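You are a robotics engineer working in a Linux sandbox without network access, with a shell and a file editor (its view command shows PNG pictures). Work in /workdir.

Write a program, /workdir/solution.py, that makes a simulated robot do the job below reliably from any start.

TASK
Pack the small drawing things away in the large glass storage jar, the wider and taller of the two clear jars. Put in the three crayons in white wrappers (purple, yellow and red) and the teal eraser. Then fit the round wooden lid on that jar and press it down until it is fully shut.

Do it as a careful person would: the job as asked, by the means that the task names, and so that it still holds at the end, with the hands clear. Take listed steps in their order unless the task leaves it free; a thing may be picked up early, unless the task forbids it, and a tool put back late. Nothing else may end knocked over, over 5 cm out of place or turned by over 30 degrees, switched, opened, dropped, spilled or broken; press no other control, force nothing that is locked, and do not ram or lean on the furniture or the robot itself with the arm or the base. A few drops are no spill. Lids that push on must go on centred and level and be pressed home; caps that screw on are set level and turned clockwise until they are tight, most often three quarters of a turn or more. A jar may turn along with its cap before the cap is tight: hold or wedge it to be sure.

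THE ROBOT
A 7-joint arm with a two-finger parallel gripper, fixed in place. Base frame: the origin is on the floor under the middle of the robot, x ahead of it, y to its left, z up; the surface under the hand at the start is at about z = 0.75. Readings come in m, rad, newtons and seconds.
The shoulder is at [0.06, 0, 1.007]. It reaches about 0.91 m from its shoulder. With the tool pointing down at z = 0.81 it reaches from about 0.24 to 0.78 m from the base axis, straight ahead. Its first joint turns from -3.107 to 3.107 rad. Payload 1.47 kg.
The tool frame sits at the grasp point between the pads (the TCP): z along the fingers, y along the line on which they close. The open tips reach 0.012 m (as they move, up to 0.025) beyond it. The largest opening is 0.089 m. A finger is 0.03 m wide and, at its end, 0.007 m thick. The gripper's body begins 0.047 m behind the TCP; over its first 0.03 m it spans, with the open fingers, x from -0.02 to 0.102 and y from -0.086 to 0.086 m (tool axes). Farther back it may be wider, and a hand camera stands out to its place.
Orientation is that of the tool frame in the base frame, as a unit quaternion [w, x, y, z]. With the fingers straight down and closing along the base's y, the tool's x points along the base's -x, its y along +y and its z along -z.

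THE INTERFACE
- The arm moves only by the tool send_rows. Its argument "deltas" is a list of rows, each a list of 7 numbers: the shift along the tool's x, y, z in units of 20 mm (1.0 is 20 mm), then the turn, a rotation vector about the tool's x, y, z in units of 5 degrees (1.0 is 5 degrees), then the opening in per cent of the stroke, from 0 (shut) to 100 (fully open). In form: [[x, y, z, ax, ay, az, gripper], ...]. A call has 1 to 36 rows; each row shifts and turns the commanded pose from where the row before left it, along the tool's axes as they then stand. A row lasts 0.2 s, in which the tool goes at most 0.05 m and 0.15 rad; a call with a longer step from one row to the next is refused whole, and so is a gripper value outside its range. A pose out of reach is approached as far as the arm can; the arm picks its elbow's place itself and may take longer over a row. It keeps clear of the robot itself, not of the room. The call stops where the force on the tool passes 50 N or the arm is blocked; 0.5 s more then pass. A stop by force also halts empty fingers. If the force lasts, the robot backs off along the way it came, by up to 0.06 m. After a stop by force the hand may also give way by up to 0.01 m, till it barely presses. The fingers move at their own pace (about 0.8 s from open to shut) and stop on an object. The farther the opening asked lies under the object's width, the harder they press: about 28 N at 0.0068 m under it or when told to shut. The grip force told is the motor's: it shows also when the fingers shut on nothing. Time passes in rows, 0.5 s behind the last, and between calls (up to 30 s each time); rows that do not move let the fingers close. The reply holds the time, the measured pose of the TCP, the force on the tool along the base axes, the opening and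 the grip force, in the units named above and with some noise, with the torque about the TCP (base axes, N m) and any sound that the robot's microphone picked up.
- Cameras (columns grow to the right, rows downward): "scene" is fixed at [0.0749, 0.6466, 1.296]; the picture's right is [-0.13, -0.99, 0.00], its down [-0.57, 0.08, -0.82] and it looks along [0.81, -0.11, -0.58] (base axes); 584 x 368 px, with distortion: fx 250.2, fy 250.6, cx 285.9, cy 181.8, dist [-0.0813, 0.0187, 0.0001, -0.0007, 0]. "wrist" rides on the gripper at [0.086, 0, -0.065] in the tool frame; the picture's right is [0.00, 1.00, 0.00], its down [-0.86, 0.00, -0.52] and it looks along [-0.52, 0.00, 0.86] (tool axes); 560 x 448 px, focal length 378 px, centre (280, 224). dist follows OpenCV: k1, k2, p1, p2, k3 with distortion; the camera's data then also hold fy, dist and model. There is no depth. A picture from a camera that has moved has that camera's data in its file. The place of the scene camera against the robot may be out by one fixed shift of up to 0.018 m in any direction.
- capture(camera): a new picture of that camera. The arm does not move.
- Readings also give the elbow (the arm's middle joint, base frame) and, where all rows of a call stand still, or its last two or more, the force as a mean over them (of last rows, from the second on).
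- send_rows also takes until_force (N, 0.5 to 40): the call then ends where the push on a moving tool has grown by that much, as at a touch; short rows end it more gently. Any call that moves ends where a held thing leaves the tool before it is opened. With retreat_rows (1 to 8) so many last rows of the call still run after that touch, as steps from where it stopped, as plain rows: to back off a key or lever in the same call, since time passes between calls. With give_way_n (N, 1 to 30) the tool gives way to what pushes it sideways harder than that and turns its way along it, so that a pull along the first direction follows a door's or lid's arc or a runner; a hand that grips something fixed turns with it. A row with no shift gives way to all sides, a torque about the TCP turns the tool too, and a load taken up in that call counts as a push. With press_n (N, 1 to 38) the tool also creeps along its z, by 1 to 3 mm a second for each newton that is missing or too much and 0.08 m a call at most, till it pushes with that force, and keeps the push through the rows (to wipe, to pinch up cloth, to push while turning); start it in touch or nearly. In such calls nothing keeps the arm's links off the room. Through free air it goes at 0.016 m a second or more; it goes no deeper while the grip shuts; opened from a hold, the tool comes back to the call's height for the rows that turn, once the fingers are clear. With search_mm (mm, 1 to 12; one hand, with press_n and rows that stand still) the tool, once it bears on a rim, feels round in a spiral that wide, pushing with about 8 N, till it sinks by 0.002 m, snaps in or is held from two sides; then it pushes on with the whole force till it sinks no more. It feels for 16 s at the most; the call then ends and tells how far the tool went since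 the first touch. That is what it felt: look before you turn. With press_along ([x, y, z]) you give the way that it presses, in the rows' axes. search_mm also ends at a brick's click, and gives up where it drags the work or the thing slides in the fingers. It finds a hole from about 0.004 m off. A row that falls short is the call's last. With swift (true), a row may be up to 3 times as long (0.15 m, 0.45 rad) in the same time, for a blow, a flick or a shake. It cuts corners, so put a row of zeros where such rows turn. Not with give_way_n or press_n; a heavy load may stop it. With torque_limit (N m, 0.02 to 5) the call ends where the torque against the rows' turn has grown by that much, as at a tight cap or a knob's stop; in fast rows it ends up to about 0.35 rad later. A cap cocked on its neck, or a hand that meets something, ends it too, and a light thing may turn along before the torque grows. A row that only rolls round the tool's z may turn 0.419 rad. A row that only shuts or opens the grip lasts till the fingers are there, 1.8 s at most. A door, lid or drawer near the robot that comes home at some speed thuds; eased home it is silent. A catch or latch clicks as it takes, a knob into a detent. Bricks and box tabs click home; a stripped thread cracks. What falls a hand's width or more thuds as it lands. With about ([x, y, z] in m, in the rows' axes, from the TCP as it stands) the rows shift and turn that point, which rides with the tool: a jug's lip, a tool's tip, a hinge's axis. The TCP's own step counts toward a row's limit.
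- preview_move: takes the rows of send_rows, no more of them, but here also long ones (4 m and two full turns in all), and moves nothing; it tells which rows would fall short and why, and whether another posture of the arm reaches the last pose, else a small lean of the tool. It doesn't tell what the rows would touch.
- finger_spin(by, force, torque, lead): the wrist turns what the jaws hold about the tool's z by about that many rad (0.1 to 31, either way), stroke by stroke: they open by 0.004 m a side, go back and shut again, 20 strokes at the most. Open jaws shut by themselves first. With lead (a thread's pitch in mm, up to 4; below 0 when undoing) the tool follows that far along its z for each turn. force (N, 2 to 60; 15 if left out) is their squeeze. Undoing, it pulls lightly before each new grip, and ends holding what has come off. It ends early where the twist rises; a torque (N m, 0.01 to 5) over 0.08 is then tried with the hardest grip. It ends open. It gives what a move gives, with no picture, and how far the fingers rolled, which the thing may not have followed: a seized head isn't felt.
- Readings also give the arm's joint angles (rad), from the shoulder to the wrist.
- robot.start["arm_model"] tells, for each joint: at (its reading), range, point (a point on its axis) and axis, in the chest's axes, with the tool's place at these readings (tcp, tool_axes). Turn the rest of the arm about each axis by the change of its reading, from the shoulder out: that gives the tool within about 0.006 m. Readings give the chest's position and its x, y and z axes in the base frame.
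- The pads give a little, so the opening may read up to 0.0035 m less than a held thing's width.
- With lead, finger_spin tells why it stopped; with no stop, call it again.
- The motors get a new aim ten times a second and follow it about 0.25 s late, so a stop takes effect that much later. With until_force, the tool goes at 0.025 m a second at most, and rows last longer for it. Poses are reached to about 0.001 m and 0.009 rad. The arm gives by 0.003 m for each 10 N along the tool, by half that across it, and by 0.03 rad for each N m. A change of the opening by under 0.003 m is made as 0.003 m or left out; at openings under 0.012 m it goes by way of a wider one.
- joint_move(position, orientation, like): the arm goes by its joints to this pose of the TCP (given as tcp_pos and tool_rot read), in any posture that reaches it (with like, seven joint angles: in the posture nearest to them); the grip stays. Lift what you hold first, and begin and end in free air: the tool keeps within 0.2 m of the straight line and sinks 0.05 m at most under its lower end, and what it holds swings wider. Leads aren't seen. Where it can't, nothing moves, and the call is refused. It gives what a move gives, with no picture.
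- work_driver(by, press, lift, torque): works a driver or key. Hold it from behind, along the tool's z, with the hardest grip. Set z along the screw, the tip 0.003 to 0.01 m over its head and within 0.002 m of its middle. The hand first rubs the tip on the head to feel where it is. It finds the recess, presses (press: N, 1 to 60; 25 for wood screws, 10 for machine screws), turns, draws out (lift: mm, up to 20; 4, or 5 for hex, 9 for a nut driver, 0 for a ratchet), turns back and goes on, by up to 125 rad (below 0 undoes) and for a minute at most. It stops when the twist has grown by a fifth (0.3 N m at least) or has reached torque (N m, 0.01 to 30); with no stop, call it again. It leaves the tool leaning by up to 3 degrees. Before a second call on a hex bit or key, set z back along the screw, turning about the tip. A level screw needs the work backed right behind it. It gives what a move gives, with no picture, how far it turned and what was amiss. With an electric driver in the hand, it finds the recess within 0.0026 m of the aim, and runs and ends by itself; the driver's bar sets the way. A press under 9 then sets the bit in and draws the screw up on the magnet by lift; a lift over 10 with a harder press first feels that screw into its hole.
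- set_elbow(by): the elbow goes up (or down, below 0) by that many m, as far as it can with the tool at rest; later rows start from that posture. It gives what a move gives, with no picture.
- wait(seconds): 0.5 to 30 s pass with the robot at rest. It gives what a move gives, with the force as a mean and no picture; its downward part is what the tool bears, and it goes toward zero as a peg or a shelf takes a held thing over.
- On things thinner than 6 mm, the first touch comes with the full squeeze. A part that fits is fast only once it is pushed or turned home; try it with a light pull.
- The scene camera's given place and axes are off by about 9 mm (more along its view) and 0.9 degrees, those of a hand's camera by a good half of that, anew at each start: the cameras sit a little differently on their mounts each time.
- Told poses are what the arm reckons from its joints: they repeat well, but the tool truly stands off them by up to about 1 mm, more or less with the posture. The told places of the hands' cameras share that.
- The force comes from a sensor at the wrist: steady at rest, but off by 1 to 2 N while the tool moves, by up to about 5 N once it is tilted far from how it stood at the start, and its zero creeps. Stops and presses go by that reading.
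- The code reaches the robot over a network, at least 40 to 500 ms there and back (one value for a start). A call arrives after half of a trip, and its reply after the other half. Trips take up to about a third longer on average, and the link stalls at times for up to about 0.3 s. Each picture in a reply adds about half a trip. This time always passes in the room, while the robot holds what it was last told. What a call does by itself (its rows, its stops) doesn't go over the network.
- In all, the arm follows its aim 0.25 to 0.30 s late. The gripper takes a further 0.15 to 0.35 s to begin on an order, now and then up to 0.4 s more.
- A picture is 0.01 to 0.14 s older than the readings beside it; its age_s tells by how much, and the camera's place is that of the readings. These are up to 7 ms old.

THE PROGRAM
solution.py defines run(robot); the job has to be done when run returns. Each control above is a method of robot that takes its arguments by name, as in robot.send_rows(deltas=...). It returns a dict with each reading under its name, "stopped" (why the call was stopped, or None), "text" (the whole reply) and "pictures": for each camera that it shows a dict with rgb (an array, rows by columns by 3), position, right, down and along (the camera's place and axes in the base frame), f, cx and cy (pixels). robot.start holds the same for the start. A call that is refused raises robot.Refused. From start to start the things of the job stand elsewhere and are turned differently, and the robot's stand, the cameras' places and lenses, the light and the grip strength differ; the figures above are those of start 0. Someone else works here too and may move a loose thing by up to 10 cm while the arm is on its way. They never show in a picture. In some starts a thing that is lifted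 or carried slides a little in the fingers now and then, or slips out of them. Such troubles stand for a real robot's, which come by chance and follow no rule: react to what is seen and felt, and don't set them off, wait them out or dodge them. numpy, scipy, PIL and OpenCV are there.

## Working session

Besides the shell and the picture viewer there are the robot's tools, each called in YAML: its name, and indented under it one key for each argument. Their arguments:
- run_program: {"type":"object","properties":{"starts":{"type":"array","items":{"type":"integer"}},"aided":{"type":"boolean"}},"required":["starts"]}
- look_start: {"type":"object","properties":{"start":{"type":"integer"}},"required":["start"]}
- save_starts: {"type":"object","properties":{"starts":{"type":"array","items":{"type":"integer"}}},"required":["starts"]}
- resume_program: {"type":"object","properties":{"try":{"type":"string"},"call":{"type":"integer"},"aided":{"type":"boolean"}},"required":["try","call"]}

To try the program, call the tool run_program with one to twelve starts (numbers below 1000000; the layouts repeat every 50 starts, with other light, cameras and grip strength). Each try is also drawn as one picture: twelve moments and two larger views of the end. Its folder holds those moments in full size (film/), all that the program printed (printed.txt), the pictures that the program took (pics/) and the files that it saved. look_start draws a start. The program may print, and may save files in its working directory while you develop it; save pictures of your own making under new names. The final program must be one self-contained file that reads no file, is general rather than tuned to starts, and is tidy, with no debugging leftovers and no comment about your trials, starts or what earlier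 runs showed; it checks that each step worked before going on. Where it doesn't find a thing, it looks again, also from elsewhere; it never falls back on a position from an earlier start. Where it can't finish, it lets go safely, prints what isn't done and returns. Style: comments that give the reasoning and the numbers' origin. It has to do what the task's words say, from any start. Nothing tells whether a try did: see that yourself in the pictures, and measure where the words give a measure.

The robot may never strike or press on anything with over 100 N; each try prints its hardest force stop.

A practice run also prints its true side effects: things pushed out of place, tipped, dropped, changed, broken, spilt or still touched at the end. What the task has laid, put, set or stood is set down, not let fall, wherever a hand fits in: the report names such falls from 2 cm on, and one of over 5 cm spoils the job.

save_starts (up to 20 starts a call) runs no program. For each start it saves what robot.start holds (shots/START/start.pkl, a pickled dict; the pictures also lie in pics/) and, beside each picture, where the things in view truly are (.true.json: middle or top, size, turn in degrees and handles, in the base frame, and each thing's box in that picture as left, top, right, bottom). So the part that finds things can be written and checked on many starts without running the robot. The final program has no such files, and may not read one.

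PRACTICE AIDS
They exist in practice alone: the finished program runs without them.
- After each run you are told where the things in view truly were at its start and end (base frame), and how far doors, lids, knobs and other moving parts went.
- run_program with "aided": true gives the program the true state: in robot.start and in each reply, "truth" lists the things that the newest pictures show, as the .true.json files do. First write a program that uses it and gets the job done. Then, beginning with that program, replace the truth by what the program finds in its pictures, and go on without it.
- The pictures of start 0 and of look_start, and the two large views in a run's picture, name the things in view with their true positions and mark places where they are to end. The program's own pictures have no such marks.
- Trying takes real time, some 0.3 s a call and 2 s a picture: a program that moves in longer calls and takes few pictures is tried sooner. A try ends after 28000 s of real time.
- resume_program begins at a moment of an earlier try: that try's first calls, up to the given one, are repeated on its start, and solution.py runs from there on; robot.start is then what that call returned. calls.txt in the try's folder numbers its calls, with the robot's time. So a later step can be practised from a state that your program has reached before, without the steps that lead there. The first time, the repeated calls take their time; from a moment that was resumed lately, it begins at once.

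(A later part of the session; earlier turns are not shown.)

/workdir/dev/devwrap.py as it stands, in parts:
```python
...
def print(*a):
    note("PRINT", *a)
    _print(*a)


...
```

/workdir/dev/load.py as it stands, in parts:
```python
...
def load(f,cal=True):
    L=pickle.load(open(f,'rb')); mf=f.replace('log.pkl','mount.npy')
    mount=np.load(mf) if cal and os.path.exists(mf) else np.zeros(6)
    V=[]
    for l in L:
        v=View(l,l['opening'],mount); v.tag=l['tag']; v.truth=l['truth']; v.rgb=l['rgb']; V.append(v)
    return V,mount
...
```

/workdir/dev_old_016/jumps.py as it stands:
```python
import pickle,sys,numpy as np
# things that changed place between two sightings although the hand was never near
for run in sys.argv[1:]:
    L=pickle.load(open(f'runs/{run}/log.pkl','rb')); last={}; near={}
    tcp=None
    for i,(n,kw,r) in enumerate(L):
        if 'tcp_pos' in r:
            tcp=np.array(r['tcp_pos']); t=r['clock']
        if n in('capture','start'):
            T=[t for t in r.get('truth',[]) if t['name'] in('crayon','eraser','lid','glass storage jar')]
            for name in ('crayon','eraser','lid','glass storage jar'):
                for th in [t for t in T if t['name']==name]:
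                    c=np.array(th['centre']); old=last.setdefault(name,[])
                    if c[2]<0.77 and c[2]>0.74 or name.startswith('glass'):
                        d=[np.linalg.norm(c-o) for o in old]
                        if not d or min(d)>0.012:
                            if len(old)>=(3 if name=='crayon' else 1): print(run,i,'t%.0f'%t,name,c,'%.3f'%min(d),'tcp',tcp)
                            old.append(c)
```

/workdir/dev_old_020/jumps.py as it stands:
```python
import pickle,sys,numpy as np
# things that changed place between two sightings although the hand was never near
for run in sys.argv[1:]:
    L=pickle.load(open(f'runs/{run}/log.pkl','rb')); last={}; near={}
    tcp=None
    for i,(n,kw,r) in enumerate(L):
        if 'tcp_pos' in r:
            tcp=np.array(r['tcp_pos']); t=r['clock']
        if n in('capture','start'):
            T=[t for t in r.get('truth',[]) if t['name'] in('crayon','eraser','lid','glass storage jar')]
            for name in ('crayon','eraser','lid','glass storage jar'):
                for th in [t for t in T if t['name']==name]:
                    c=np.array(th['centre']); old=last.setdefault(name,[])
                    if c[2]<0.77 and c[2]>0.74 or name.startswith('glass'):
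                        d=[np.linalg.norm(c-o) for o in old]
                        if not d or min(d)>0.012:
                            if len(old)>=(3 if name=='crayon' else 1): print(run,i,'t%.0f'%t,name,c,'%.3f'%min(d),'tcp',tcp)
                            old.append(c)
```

run_program:
  starts: [35,39,4,7,8,9,10,11]
  aided: true

```text
start 35: the program ran to its end; ended at 363 s after 180 calls; force stops 0; side effects: none; picture: runs/028_start35/film.png
truly, at the start (base frame, m): crayon middle [0.351, 0.564, 0.754], turned 24.0 degrees; glass storage jar middle [0.66, 0.375, 0.832], turned 49.0 degrees; crayon middle [0.439, 0.357, 0.754], turned -162.0 degrees; crayon middle [0.26, 0.701, 0.754], turned 67.0 degrees; eraser middle [0.387, 0.647, 0.756], turned -76.0 degrees
truly, at the end (base frame, m): crayon middle [0.664, 0.375, 0.759], turned 79.0 degrees; glass storage jar middle [0.661, 0.375, 0.832], turned 49.0 degrees; crayon middle [0.657, 0.375, 0.764], turned -87.0 degrees; crayon middle [0.664, 0.385, 0.769], turned -15.0 degrees; eraser middle [0.649, 0.369, 0.772], turned 170.0 degrees; lid middle [0.661, 0.375, 0.917], turned 159.0 degrees; blue paintbrush middle [0.801, 0.366, 0.852], turned -5.0 degrees; brass hook middle [0.671, 0.568, 0.899], turned to 80.0 degrees (shut 0.0, open 80.0); green paintbrush middle [0.83, 0.324, 0.851], turned -126.0 degrees; yellow paintbrush middle [0.851, 0.37, 0.852], turned 115.0 degrees; wooden paint box lid middle [0.697, 0.577, 0.837], turned to 112.0 degrees (shut 0.0, open 112.0); glass jar middle [0.767, 0.477, 0.802], turned 135.0 degrees; brush pot middle [0.827, 0.354, 0.805], turned 135.0 degrees; crimson paint tube middle [0.711, 0.659, 0.759], turned -38.0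 degrees; wooden paint box middle [0.76, 0.655, 0.765], turned 141.0 degrees; bamboo slats middle [0.585, 0.658, 0.763], turned to 100.2 degrees (shut 100.0, open 0.0)
truly, parts that move: wooden paint box lid turns from 0 (shut) to 112 (open) degrees: 112 at the start, 112 to 112 on the way, 112 at the end; brass hook turns from 0 (shut) to 80 (open) degrees: 80 at the start, 80 to 80 on the way, 80 at the end; bamboo slats turns from 100 (shut) to 0 (open) degrees: 100.2 at the start, 100.2 to 100.2 on the way, 100.2 at the end; bamboo slats turns from 58 (shut) to 0 (open) degrees: 57.9 at the start, 57.9 to 57.9 on the way, 57.9 at the end; bamboo slats turns from 100 (shut) to 0 (open) degrees: 100.2 at the start, 100.2 to 100.2 on the way, 100.2 at the end; bamboo slats turns from 48 (shut) to 0 (open) degrees: 47.8 at the start, 47.8 to 47.8 on the way, 47.8 at the end; bamboo slats turns from 30 (shut) to 0 (open) degrees: 2.3 at the start, 2.3 to 2.3 on the way, 2.3 at the end; bamboo slats turns from 62 (shut) to 0 (open) degrees: 62.3 at the start, 62.3 to 62.3 on the way, 62.3 at the end
done: all four things are in the jar, and it is shut

start 39: the program ran to its end; ended at 378 s after 185 calls; force stops 0; side effects: none; picture: runs/028_start39/film.png
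truly, at the start (base frame, m): glass storage jar middle [0.593, 0.282, 0.832], turned -63.0 degrees; crayon middle [0.421, 0.213, 0.754], turned 37.0 degrees; eraser middle [0.334, 0.537, 0.756], turned -128.0 degrees
truly, at the end (base frame, m): crayon middle [0.592, 0.284, 0.759], turned -165.0 degrees; glass storage jar middle [0.593, 0.282, 0.832], turned -63.0 degrees; crayon middle [0.599, 0.284, 0.767], turned 106.0 degrees; crayon middle [0.585, 0.289, 0.77], turned 53.0 degrees; eraser middle [0.583, 0.274, 0.776], turned -126.0 degrees; lid middle [0.593, 0.282, 0.917], turned 168.0 degrees; blue paintbrush middle [0.73, 0.295, 0.852], turned -5.0 degrees; green paintbrush middle [0.759, 0.253, 0.851], turned -126.0 degrees; yellow paintbrush middle [0.78, 0.299, 0.852], turned 115.0 degrees; glass jar middle [0.697, 0.407, 0.802], turned 135.0 degrees; brush pot middle [0.757, 0.283, 0.805], turned 135.0 degrees; wooden paint box lid middle [0.627, 0.506, 0.837], turned to 112.0 degrees (shut 0.0, open 112.0); masking tape middle [0.877, 0.17, 0.762], turned 135.0 degrees; bamboo slats middle [0.515, 0.587, 0.763], turned to 100.2 degrees (shut 100.0, open 0.0); wooden paint box middle [0.69, 0.585, 0.765], turned 141.0 degrees; bamboo slats middle [0.517, 0.585, 0.756], turned to 57.9 degrees (shut 58.0, open 0.0)
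truly, parts that move: wooden paint box lid turns from 0 (shut) to 112 (open) degrees: 112 at the start, 112 to 112 on the way, 112 at the end; brass hook turns from 0 (shut) to 80 (open) degrees: 80 at the start, 80 to 80 on the way, 80 at the end; bamboo slats turns from 100 (shut) to 0 (open) degrees: 100.2 at the start, 100.2 to 100.2 on the way, 100.2 at the end; bamboo slats turns from 100 (shut) to 0 (open) degrees: 100.2 at the start, 100.2 to 100.2 on the way, 100.2 at the end; bamboo slats turns from 58 (shut) to 0 (open) degrees: 57.9 at the start, 57.9 to 57.9 on the way, 57.9 at the end; bamboo slats turns from 48 (shut) to 0 (open) degrees: 47.8 at the start, 47.8 to 47.8 on the way, 47.8 at the end; bamboo slats turns from 30 (shut) to 0 (open) degrees: -0 at the start, -0 to -0 on the way, -0 at the end; bamboo slats turns from -9 (shut) to 0 (open) degrees: -8.8 at the start, -8.8 to -8.8 on the way, -8.8 at the end
done: all four things are in the jar, and it is shut

start 4: the program ran to its end; ended at 238 s after 121 calls; force stops 0; side effects: none; picture: runs/028_start4/film.png
truly, at the start (base frame, m): crayon middle [0.325, 0.32, 0.754], turned 118.0 degrees; glass storage jar middle [0.346, 0.458, 0.832], turned 149.0 degrees; crayon middle [0.353, 0.612, 0.754], turned -94.0 degrees; crayon middle [0.203, 0.534, 0.754], turned -68.0 degrees; eraser middle [0.521, 0.455, 0.756], turned 102.0 degrees
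truly, at the end (base frame, m): crayon middle [0.345, 0.459, 0.759], turned -112.0 degrees; glass storage jar middle [0.346, 0.458, 0.832], turned 149.0 degrees; crayon middle [0.361, 0.614, 0.754], turned -88.0 degrees; crayon middle [0.354, 0.454, 0.763], turned 57.0 degrees; eraser middle [0.328, 0.466, 0.761], turned 74.0 degrees; eraser middle [0.396, 0.693, 0.756], turned 165.0 degrees; bamboo slats middle [0.488, 0.684, 0.763], turned to 62.3 degrees (shut 62.0, open 0.0); bamboo slats middle [0.48, 0.692, 0.757], turned to 115.5 degrees (shut 115.0, open 0.0); bamboo slats middle [0.501, 0.671, 0.764], turned to 2.3 degrees (shut 30.0, open 0.0); bamboo slats middle [0.483, 0.69, 0.751], turned to -0.0 degrees (shut 30.0, open 0.0); red paintbrush middle [0.507, 0.674, 0.757], turned -45.0 degrees; bamboo slats middle [0.499, 0.674, 0.751], turned to 0.0 degrees (shut 30.0, open 0.0); bamboo slats middle [0.514, 0.659, 0.759], turned to 33.7 degrees (shut 34.0, open 0.0); bamboo slats middle [0.525, 0.647, 0.754], turned to -33.7 degrees (shut -34.0, open 0.0); bamboo slats middle [0.523, 0.65, 0.751], turned to -0.0 degrees (shut 30.0, open 0.0); bamboo slats middle [0.541, 0.632, 0.754], turned to 0.0 degrees (shut 30.0, open 0.0)
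truly, parts that move: wooden paint box lid turns from 0 (shut) to 112 (open) degrees: 112 at the start, 112 to 112 on the way, 112 at the end; brass hook turns from 0 (shut) to 80 (open) degrees: 80 at the start, 80 to 80 on the way, 80 at the end; bamboo slats turns from 100 (shut) to 0 (open) degrees: 100.2 at the start, 100.2 to 100.2 on the way, 100.2 at the end; bamboo slats turns from 48 (shut) to 0 (open) degrees: 47.8 at the start, 47.8 to 47.8 on the way, 47.8 at the end; bamboo slats turns from 58 (shut) to 0 (open) degrees: 57.9 at the start, 57.9 to 57.9 on the way, 57.9 at the end; bamboo slats turns from -9 (shut) to 0 (open) degrees: -8.8 at the start, -8.8 to -8.8 on the way, -8.8 at the end; bamboo slats turns from 30 (shut) to 0 (open) degrees: -0 at the start, -0 to -0 on the way, -0 at the end; bamboo slats turns from -17 (shut) to 0 (open) degrees: -17 at the start, -17 to -17 on the way, -17 at the end
yellow crayon: the fingers missed it; trying again
stopped: the hand does not come clear
stopped: the hand does not come clear
not done: the yellow crayon is not in the jar; the jar is not shut

start 7: the program ran to its end; ended at 343 s after 203 calls; force stops 0; side effects: none; picture: runs/028_start7/film.png
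truly, at the start (base frame, m): crayon middle [0.422, 0.284, 0.754], turned 74.0 degrees; glass storage jar middle [0.276, 0.463, 0.832], turned 138.0 degrees; crayon middle [0.238, 0.687, 0.754], turned -75.0 degrees; crayon middle [0.1, 0.7, 0.754], turned 22.0 degrees; eraser middle [0.186, 0.59, 0.756], turned -20.0 degrees
truly, at the end (base frame, m): crayon middle [0.281, 0.464, 0.763], turned 98.0 degrees; glass storage jar middle [0.277, 0.463, 0.832], turned 138.0 degrees; crayon middle [0.274, 0.466, 0.772], turned -140.0 degrees; lid middle [0.277, 0.463, 0.917], turned -156.0 degrees; bamboo slats middle [0.515, 0.658, 0.763], turned to 100.2 degrees (shut 100.0, open 0.0); eraser middle [0.325, 0.764, 0.756], turned 165.0 degrees; bamboo slats middle [0.482, 0.69, 0.754], turned to -17.0 degrees (shut -17.0, open 0.0); bamboo slats middle [0.47, 0.702, 0.754], turned to 0.0 degrees (shut 30.0, open 0.0); bamboo slats middle [0.43, 0.742, 0.764], turned to 2.3 degrees (shut 30.0, open 0.0); bamboo slats middle [0.443, 0.73, 0.759], turned to 33.7 degrees (shut 34.0, open 0.0); bamboo brush roll middle [0.477, 0.695, 0.751], turned 135.0 degrees; bamboo slats middle [0.454, 0.718, 0.754], turned to -33.7 degrees (shut -34.0, open 0.0); bamboo slats middle [0.452, 0.721, 0.751], turned to -0.0 degrees (shut 30.0, open 0.0); bamboo slats middle [0.417, 0.755, 0.763], turned to 62.3 degrees (shut 62.0, open 0.0); bamboo slats middle [0.428, 0.745, 0.751], turned to 0.0 degrees (shut 30.0, open 0.0); bamboo slats middle [0.41, 0.763, 0.757], turned to 115.5 degrees (shut 115.0, open 0.0)
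truly, parts that move: wooden paint box lid turns from 0 (shut) to 112 (open) degrees: 112 at the start, 112 to 112 on the way, 112 at the end; brass hook turns from 0 (shut) to 80 (open) degrees: 80 at the start, 80 to 80 on the way, 80 at the end; bamboo slats turns from 100 (shut) to 0 (open) degrees: 100.2 at the start, 100.2 to 100.2 on the way, 100.2 at the end; bamboo slats turns from 48 (shut) to 0 (open) degrees: 47.8 at the start, 47.8 to 47.8 on the way, 47.8 at the end; bamboo slats turns from 30 (shut) to 0 (open) degrees: 2.3 at the start, 2.3 to 2.3 on the way, 2.3 at the end; bamboo slats turns from 34 (shut) to 0 (open) degrees: 33.7 at the start, 33.7 to 33.7 on the way, 33.7 at the end; bamboo slats turns from -9 (shut) to 0 (open) degrees: -8.8 at the start, -8.8 to -8.8 on the way, -8.8 at the end; bamboo slats turns from 30 (shut) to 0 (open) degrees: 0 at the start, 0 to 0 on the way, 0 at the end
purple crayon: the fingers missed it; trying again
done: all four things are in the jar, and it is shut

start 8: the program ran to its end; ended at 338 s after 187 calls; force stops 0; side effects: none; picture: runs/028_start8/film.png
truly, at the start (base frame, m): crayon middle [0.246, 0.448, 0.754], turned -155.0 degrees; glass storage jar middle [0.535, 0.417, 0.832], turned 156.0 degrees; crayon middle [0.204, 0.501, 0.754], turned -173.0 degrees; crayon middle [0.245, 0.722, 0.754], turned -46.0 degrees; eraser middle [0.334, 0.363, 0.756], turned -74.0 degrees
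truly, at the end (base frame, m): crayon middle [0.534, 0.419, 0.762], turned 16.0 degrees; glass storage jar middle [0.535, 0.417, 0.832], turned 156.0 degrees; crayon middle [0.544, 0.421, 0.771], turned 114.0 degrees; lid middle [0.535, 0.417, 0.917], turned 180.0 degrees; brass hook middle [0.6, 0.568, 0.899], turned to 80.0 degrees (shut 0.0, open 80.0); wooden paint box lid middle [0.627, 0.577, 0.837], turned to 112.0 degrees (shut 0.0, open 112.0); glass jar middle [0.697, 0.477, 0.802], turned 135.0 degrees; bamboo slats middle [0.515, 0.658, 0.763], turned to 100.2 degrees (shut 100.0, open 0.0); bamboo slats middle [0.517, 0.655, 0.756], turned to 57.9 degrees (shut 58.0, open 0.0); bamboo slats middle [0.505, 0.667, 0.762], turned to 47.8 degrees (shut 48.0, open 0.0); tube cap middle [0.675, 0.632, 0.761], turned 174.0 degrees; bamboo slats middle [0.502, 0.67, 0.751], turned to -0.0 degrees (shut 30.0, open 0.0); crimson paint tube middle [0.64, 0.659, 0.759], turned -38.0 degrees; pencil middle [0.558, 0.671, 0.754], turned 142.0 degrees; bamboo slats middle [0.494, 0.678, 0.756], turned to -8.8 degrees (shut -9.0, open 0.0); tube cap middle [0.609, 0.679, 0.757], turned 145.0 degrees
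truly, parts that move: brass hook turns from 0 (shut) to 80 (open) degrees: 80 at the start, 80 to 80 on the way, 80 at the end; wooden paint box lid turns from 0 (shut) to 112 (open) degrees: 112 at the start, 112 to 112 on the way, 112 at the end; bamboo slats turns from 100 (shut) to 0 (open) degrees: 100.2 at the start, 100.2 to 100.2 on the way, 100.2 at the end; bamboo slats turns from 100 (shut) to 0 (open) degrees: 100.2 at the start, 100.2 to 100.2 on the way, 100.2 at the end; bamboo slats turns from 58 (shut) to 0 (open) degrees: 57.9 at the start, 57.9 to 57.9 on the way, 57.9 at the end; bamboo slats turns from 48 (shut) to 0 (open) degrees: 47.8 at the start, 47.8 to 47.8 on the way, 47.8 at the end; bamboo slats turns from 30 (shut) to 0 (open) degrees: -0 at the start, -0 to -0 on the way, -0 at the end; bamboo slats turns from -17 (shut) to 0 (open) degrees: -17 at the start, -17 to -17 on the way, -17 at the end
done: all four things are in the jar, and it is shut

start 9: the program ran to its end; ended at 431 s after 213 calls; force stops 0; side effects: none; picture: runs/028_start9/film.png
truly, at the start (base frame, m): crayon middle [0.122, 0.498, 0.754], turned -69.0 degrees; glass storage jar middle [0.262, 0.418, 0.832], turned -171.0 degrees; crayon middle [0.264, 0.626, 0.754], turned 122.0 degrees; crayon middle [0.042, 0.599, 0.754], turned -158.0 degrees; eraser middle [0.431, 0.404, 0.756], turned -60.0 degrees
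truly, at the end (base frame, m): crayon middle [0.258, 0.418, 0.77], turned 88.0 degrees; glass storage jar middle [0.262, 0.418, 0.832], turned -171.0 degrees; crayon middle [0.268, 0.413, 0.767], turned -124.0 degrees; eraser middle [0.24, 0.42, 0.765], turned -94.0 degrees; lid middle [0.262, 0.418, 0.917], turned -158.0 degrees
truly, parts that move: brass hook turns from 0 (shut) to 80 (open) degrees: 80 at the start, 80 to 80 on the way, 80 at the end; wooden paint box lid turns from 0 (shut) to 112 (open) degrees: 112 at the start, 112 to 112 on the way, 112 at the end; bamboo slats turns from 100 (shut) to 0 (open) degrees: 100.2 at the start, 100.2 to 100.2 on the way, 100.2 at the end; bamboo slats turns from 48 (shut) to 0 (open) degrees: 47.8 at the start, 47.8 to 47.8 on the way, 47.8 at the end; bamboo slats turns from 58 (shut) to 0 (open) degrees: 57.9 at the start, 57.9 to 57.9 on the way, 57.9 at the end; bamboo slats turns from -9 (shut) to 0 (open) degrees: -8.8 at the start, -8.8 to -8.8 on the way, -8.8 at the end; bamboo slats turns from -17 (shut) to 0 (open) degrees: -17 at the start, -17 to -17 on the way, -17 at the end; bamboo slats turns from 30 (shut) to 0 (open) degrees: 2.3 at the start, 2.3 to 2.3 on the way, 2.3 at the end
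purple crayon: the fingers missed it; trying again
done: all four things are in the jar, and it is shut

start 10: the program ran to its end; ended at 452 s after 203 calls; force stops 0; side effects: none; picture: runs/028_start10/film.png
truly, at the start (base frame, m): crayon middle [0.41, 0.352, 0.754], turned 108.0 degrees; glass storage jar middle [0.521, 0.511, 0.832], turned 63.0 degrees; crayon middle [0.393, 0.608, 0.754], turned -66.0 degrees; crayon middle [0.1, 0.61, 0.754], turned -40.0 degrees; eraser middle [0.206, 0.711, 0.756], turned -168.0 degrees
truly, at the end (base frame, m): glass storage jar middle [0.521, 0.511, 0.832], turned 63.0 degrees; crayon middle [0.521, 0.508, 0.767], turned -16.0 degrees; eraser middle [0.511, 0.492, 0.766], turned 153.0 degrees; lid middle [0.521, 0.511, 0.917], turned 178.0 degrees; wooden paint box lid middle [0.662, 0.612, 0.837], turned to 112.0 degrees (shut 0.0, open 112.0); blue paintbrush middle [0.765, 0.401, 0.852], turned -5.0 degrees; glass jar middle [0.732, 0.513, 0.802], turned 135.0 degrees; bamboo slats middle [0.55, 0.693, 0.763], turned to 100.2 degrees (shut 100.0, open 0.0); bamboo slats middle [0.552, 0.691, 0.756], turned to 57.9 degrees (shut 58.0, open 0.0); bamboo slats middle [0.541, 0.703, 0.762], turned to 47.8 degrees (shut 48.0, open 0.0); bamboo slats middle [0.538, 0.705, 0.751], turned to -0.0 degrees (shut 30.0, open 0.0); bamboo slats middle [0.529, 0.714, 0.756], turned to -8.8 degrees (shut -9.0, open 0.0); yellow paintbrush middle [0.815, 0.405, 0.852], turned 115.0 degrees; bamboo slats middle [0.517, 0.726, 0.754], turned to -17.0 degrees (shut -17.0, open 0.0); pencil middle [0.594, 0.706, 0.754], turned 142.0 degrees; bamboo brush roll middle [0.513, 0.73, 0.751],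 turned 135.0 degrees
truly, parts that move: wooden paint box lid turns from 0 (shut) to 112 (open) degrees: 112 at the start, 112 to 112 on the way, 112 at the end; bamboo slats turns from 100 (shut) to 0 (open) degrees: 100.2 at the start, 100.2 to 100.2 on the way, 100.2 at the end; bamboo slats turns from 58 (shut) to 0 (open) degrees: 57.9 at the start, 57.9 to 57.9 on the way, 57.9 at the end; bamboo slats turns from 48 (shut) to 0 (open) degrees: 47.8 at the start, 47.8 to 47.8 on the way, 47.8 at the end; bamboo slats turns from 30 (shut) to 0 (open) degrees: -0 at the start, -0 to -0 on the way, -0 at the end; brass hook turns from 0 (shut) to 80 (open) degrees: 80 at the start, 80 to 80 on the way, 80 at the end; bamboo slats turns from -9 (shut) to 0 (open) degrees: -8.8 at the start, -8.8 to -8.8 on the way, -8.8 at the end; bamboo slats turns from -17 (shut) to 0 (open) degrees: -17 at the start, -17 to -17 on the way, -17 at the end
yellow crayon: the fingers missed it; trying again
yellow crayon: the fingers missed it; trying again
done: all four things are in the jar, and it is shut

start 11: the program ran to its end; ended at 331 s after 186 calls; force stops 0; side effects: none; picture: runs/028_start11/film.png
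truly, at the start (base frame, m): crayon middle [0.318, 0.321, 0.754], turned -47.0 degrees; glass storage jar middle [0.52, 0.327, 0.832], turned -78.0 degrees; crayon middle [0.204, 0.542, 0.754], turned 96.0 degrees; crayon middle [0.238, 0.617, 0.754], turned -76.0 degrees; eraser middle [0.376, 0.444, 0.756], turned 113.0 degrees
truly, at the end (base frame, m): crayon middle [0.52, 0.328, 0.759], turned 24.0 degrees; glass storage jar middle [0.52, 0.327, 0.832], turned -78.0 degrees; crayon middle [0.53, 0.323, 0.771], turned -112.0 degrees; eraser middle [0.509, 0.318, 0.771], turned -104.0 degrees; lid middle [0.52, 0.327, 0.917], turned 176.0 degrees; wooden paint box lid middle [0.697, 0.506, 0.837], turned to 112.0 degrees (shut 0.0, open 112.0); blue paintbrush middle [0.801, 0.295, 0.852], turned -5.0 degrees; glass jar middle [0.767, 0.407, 0.802], turned 135.0 degrees; green paintbrush middle [0.83, 0.253, 0.851], turned -126.0 degrees; yellow paintbrush middle [0.851, 0.299, 0.852], turned 115.0 degrees; bamboo slats middle [0.585, 0.587, 0.763], turned to 100.2 degrees (shut 100.0, open 0.0); bamboo slats middle [0.588, 0.585, 0.756], turned to 57.9 degrees (shut 58.0, open 0.0); bamboo slats middle [0.576, 0.596, 0.762], turned to 47.8 degrees (shut 48.0, open 0.0); brush pot middle [0.827, 0.283, 0.805], turned 135.0 degrees; bamboo slats middle [0.573, 0.599, 0.751], turned to -0.0 degrees (shut 30.0, open 0.0); bamboo slats middle [0.565, 0.608, 0.756], turned to -8.8 degrees (shut -9.0, open 0.0)
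truly, parts that move: wooden paint box lid turns from 0 (shut) to 112 (open) degrees: 112 at the start, 112 to 112 on the way, 112 at the end; brass hook turns from 0 (shut) to 80 (open) degrees: 80 at the start, 80 to 80 on the way, 80 at the end; bamboo slats turns from 100 (shut) to 0 (open) degrees: 100.2 at the start, 100.2 to 100.2 on the way, 100.2 at the end; bamboo slats turns from 58 (shut) to 0 (open) degrees: 57.9 at the start, 57.9 to 57.9 on the way, 57.9 at the end; bamboo slats turns from 48 (shut) to 0 (open) degrees: 47.8 at the start, 47.8 to 47.8 on the way, 47.8 at the end; bamboo slats turns from 30 (shut) to 0 (open) degrees: -0 at the start, -0 to -0 on the way, -0 at the end; bamboo slats turns from -9 (shut) to 0 (open) degrees: -8.8 at the start, -8.8 to -8.8 on the way, -8.8 at the end; bamboo slats turns from -17 (shut) to 0 (open) degrees: -17 at the start, -17 to -17 on the way, -17 at the end
red crayon: the fingers missed it; trying again
done: all four things are in the jar, and it is shut
```

```bash
cd /workdir; grep -v -E "jar watch|changed by as much|\] enter" runs/028_start4/notes.txt | tail -22 | cut -c1-170; python3 - <<'EOF'
import pickle,numpy as np,glob
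np.set_printoptions(suppress=True,precision=4,linewidth=190)
L=pickle.load(open('/workdir/runs/028_start4/log.pkl','rb'))
for i in range(len(L)-18,len(L)):
    n,kw,r=L[i]
    print(i,n,len(kw.get('deltas',[])),r.get('tcp_pos'),r.get('joint angles'),r.get('wrist_force'),r.get('opening'))
EOF
grep -v -E "jar watch|changed by as much|\] enter" runs/028_start10/notes.txt | grep -A7 "grasp yellow" | cut -c1-150; python3 dev/jumps.py $(cd runs; ls -d 028*)
```

```text
[82] plan plan_grasp 0.800
[82] grasp teal [ 3.1416  0.     -0.72    0.      0.1     0.008 ] [ 0.5064  0.3531  0.07    1.4792  0.7211  1.1314 -1.4669]
[87] sight teal [0.522  0.4571 1.7903] 0.971 0.0220
[89] down [ 0.0003 -0.0002 -0.0001] [0.0, -1.0, 0.2]
[90] grip 0.0220 28.500 [-0.5, -0.8, 1.6]
[91] plan plan_drop 3.017
[95] jar match over 0.925 3.200
[96] lower [-0.     -0.0002 -0.0015]
[98] jar match inside 0.881 3.199
[101] gained 1545.0
[102] plan plan_grasp 6.330
[106] sight yellow [0.3537 0.6125 4.6377] 0.907 0.0080
[106] plan plan_grasp 6.495
[106] grasp yellow [ 3.1416  0.6    -0.3    -0.15    0.25    0.008 ] [ 1.2792  0.6473 -0.0298  0.8574 -0.3067  1.7245  2.2888]
[111] sight yellow [0.3541 0.6131 4.6325] 0.876 0.0080
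[115] down [-0.0002  0.001   0.001 ] [-0.2, -0.6, 1.6]
[116] grip 0.0000 21.300 [-0.4, -1.7, 7.3]
[116] PRINT yellow crayon: the fingers missed it; trying again
[117]    stopped: stopped in row 3: the held thing left the tool; the commanded pose is now the measured one
[119] PRINT stopped: the hand does not come clear
[122] PRINT stopped: the hand does not come clear
[122] PRINT not done: the yellow crayon is not in the jar; the jar is not shut
104 send_rows 1 [0.353, 0.6136, 1.0699] [1.196, 0.552, 0.005, 1.079, -0.236, 1.269, 0.311] [0.1, -1.0, 0.2] 0.0887
105 capture 0 None None None None
106 joint_move 0 [0.3218, 0.5549, 1.0703] [1.295, 0.644, -0.061, 0.864, -0.288, 1.716, 2.281] [-0.2, -0.5, 0.0] 0.0887
107 send_rows 3 [0.3219, 0.5549, 1.0702] [1.293, 0.644, -0.061, 0.864, -0.288, 1.716, 2.281] [-0.2, -0.5, 0.0] 0.0456
108 send_rows 8 [0.3547, 0.6265, 0.8504] [1.265, 1.075, -0.065, 0.745, -0.269, 1.414, 2.354] [-0.1, -0.3, 0.1] 0.0456
109 send_rows 1 [0.3547, 0.6265, 0.8505] [1.265, 1.075, -0.065, 0.745, -0.269, 1.414, 2.354] [-0.1, -0.3, 0.2] 0.0456
110 capture 0 None None None None
111 send_rows 1 [0.3552, 0.6272, 0.8498] [1.264, 1.094, -0.066, 0.71, -0.265, 1.431, 2.358] [0.1, 0.0, 0.4] 0.0456
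112 send_rows 1 [0.356, 0.6286, 0.8512] [1.264, 1.1, -0.066, 0.698, -0.267, 1.435, 2.347] [0.1, -0.8, 0.5] 0.0456
113 send_rows 1 [0.3556, 0.6274, 0.8498] [1.264, 1.098, -0.066, 0.705, -0.265, 1.433, 2.356] [0.1, -0.4, 0.3] 0.0456
114 send_rows 14 [0.3556, 0.6289, 0.7815] [1.264, 1.159, -0.07, 0.787, -0.269, 1.293, 2.388] [-0.2, -0.6, 1.6] 0.0456
115 send_rows 3 [0.3569, 0.6294, 0.7852] [1.264, 1.155, -0.072, 0.785, -0.272, 1.293, 2.388] [-0.4, -1.7, 7.3] 0.0
116 send_rows 11 [0.356, 0.6292, 0.8345] [1.267, 1.112, -0.075, 0.726, -0.264, 1.398, 2.356] [-0.3, -0.3, 0.3] 0.0
117 send_rows 10 [0.355, 0.6276, 0.9096] [1.269, 1.183, -0.106, 0.384, -0.23, 1.651, 2.279] [-0.1, -0.1, 0.3] 0.0
118 send_rows 8 [0.3552, 0.6265, 0.9137] [1.269, 1.173, -0.108, 0.393, -0.229, 1.655, 2.278] [0.5, -0.7, 0.2] 0.0
119 send_rows 8 [0.354, 0.6253, 0.9192] [1.271, 1.162, -0.11, 0.394, -0.229, 1.662, 2.276] [0.3, -0.4, 0.2] 0.0
120 send_rows 8 [0.3529, 0.6234, 0.9361] [1.271, 1.155, -0.11, 0.36, -0.227, 1.693, 2.267] [-0.4, -0.5, 0.2] 0.0
121 send_rows 7 [0.3528, 0.6223, 0.9398] [1.271, 1.15, -0.11, 0.36, -0.227, 1.7, 2.265] [0.3, -0.3, 0.2] 0.0
[95] grasp yellow [ 3.1416  0.6    -0.6    -0.15    0.25    0.008 ] [ 1.3563  0.5455 -0.0489  1.1155 -0.5888  1.5443  1.9501]
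[101] sight yellow [0.3938 0.6082 5.1212] 0.903 0.0080
[103] down [0.0005 0.0004 0.0004] [0.0, -0.1, -0.2]
[104] grip 0.0000 18.000 [-0.8, 0.1, 3.9]
[104] PRINT yellow crayon: the fingers missed it; trying again
[105]    stopped: stopped in row 3: the held thing left the tool; the commanded pose is now the measured one
[106] plan plan_grasp 3.772
[110] sight yellow [0.4005 0.6109 5.3456] 0.985 0.0080
--
[110] grasp yellow [ 3.1416  0.6    -0.72    0.      0.25    0.008 ] [ 1.3969  0.5752 -0.063   1.1075 -0.6808  1.5577  1.7243]
[115] sight yellow [0.4002 0.6109 5.3508] 0.944 0.0080
[117] down [-0.0001  0.0004 -0.0004] [0.2, -0.1, 0.1]
[118] grip 0.0000 17.900 [-0.2, 0.2, 7.3]
[118] PRINT yellow crayon: the fingers missed it; trying again
[119]    stopped: stopped in row 3: the held thing left the tool; the commanded pose is now the measured one
[120] plan plan_grasp 4.201
[124] sight yellow [0.4075 0.6198 5.832 ] 0.904 0.0080
--
[124] grasp yellow [ 3.1416  0.     -0.72   -0.15    0.25    0.008 ] [ 1.3973  0.7244 -0.0965  0.8865 -0.6685  1.5654  1.8468]
[129] sight yellow [0.4075 0.6204 5.817 ] 0.848 0.0080
[131] down [-0.      0.0005 -0.    ] [0.0, -0.1, -0.4]
[132] grip 0.0081 24.000 [0.1, -0.2, -0.4]
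[133] plan plan_drop 2.634
[137] jar match over 0.877 2.500
[138] lower [-0.0006 -0.0005  0.0002]
[140] jar match inside 0.598 2.709
028_start10 204 True []
028_start11 187 True ['76 crayon 72mm hand 38mm']
028_start35 180 True []
028_start39 186 True []
028_start4 122 True []
028_start7 204 True ['28 crayon 90mm hand 39mm']
028_start8 188 True []
028_start9 214 True ['28 crayon 100mm hand 37mm']
```

```bash
cd /workdir; ls; ls dev; wc -l dev/{geo,view,jar,items,lid,kin,plan,arm,desk,job}.py; cat dev/build.sh; cat dev/devwrap.py
```

```text
dev
dev_old_016
dev_old_020
pics
runs
shots
solution.py
start0
v
arm.py
base.py
brief.sh
build.sh
desk.py
devwrap.py
e1.py
e2.py
e3.py
e4.py
e5.py
e6.py
geo.py
grips.py
gv.py
items.py
jar.py
job.py
jumps.py
kin.py
lay.py
lid.py
lidlog.py
load.py
logs.py
mkres.py
mont.py
plan.py
res.py
show.py
slides.py
t_cal.py
t_col.py
t_cr.py
t_edge.py
t_er.py
t_er2.py
t_grasp.py
t_hinge.py
t_inj.py
t_it.py
t_items.py
t_jar.py
t_jl.py
t_jv.py
t_lid.py
t_lidplan.py
t_pinch.py
t_plan.py
t_plan2.py
t_prof.py
t_prof2.py
t_scores.py
t_v.py
view.py
x1.py
x2.py
x3.py
x4.py
x5.py
x6.py
x7.py
   93 dev/geo.py
  177 dev/view.py
   87 dev/jar.py
  128 dev/items.py
   97 dev/lid.py
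  108 dev/kin.py
  339 dev/plan.py
  138 dev/arm.py
  202 dev/desk.py
  340 dev/job.py
 1709 total
#!/bin/sh
cd /workdir/dev
python3 - "$@" <<'PY'
import sys
parts=[open(f+'.py').read().strip('\n') for f in ('geo','view','jar','items','lid','kin','plan','arm','desk','job')]
s='\n\n\n'.join(parts)+'\n'
for f in sys.argv[1:]: s+='\n\n'+open(f+'.py').read()
s+=open('devwrap.py').read()
open('../solution.py','w').write(s); compile(s,'s','exec')
PY


# ---------------------------------------------------------------- development logger
import pickle, traceback
_LOG, _NOTES = [], []
np.set_printoptions(suppress=True, precision=4, linewidth=200)


def note(*a):
    _NOTES.append("[%d] " % len(_LOG) + " ".join("%.3f" % x if isinstance(x, float) and abs(x) > 0.1 else "%.4f" % x if isinstance(x, float) else str(x) for x in a))


class _Spy:
    def __init__(self, robot):
        self._r, self.start, self.Refused = robot, robot.start, robot.Refused
        _LOG.append(("start", {}, robot.start))

    def __getattr__(self, name):
        def call(**kw):
            r = getattr(self._r, name)(**kw)
            _LOG.append((name, kw, r))
            if r.get("stopped"):
                note("   stopped:", r["stopped"][:90])
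            if "heard" in r["text"]:
                note("   ", r["text"][r["text"].index("heard"):][:60])
            return r
        return call


_run, _print = run, print


def print(*a):
    note("PRINT", *a)
    _print(*a)


def run(robot):
    try:
        _run(_Spy(robot))
    except Exception:
        note(traceback.format_exc())
        raise
    finally:
        pickle.dump(_LOG, open("log.pkl", "wb"))
        open("notes.txt", "w").write("\n".join(_NOTES) + "\n")
```

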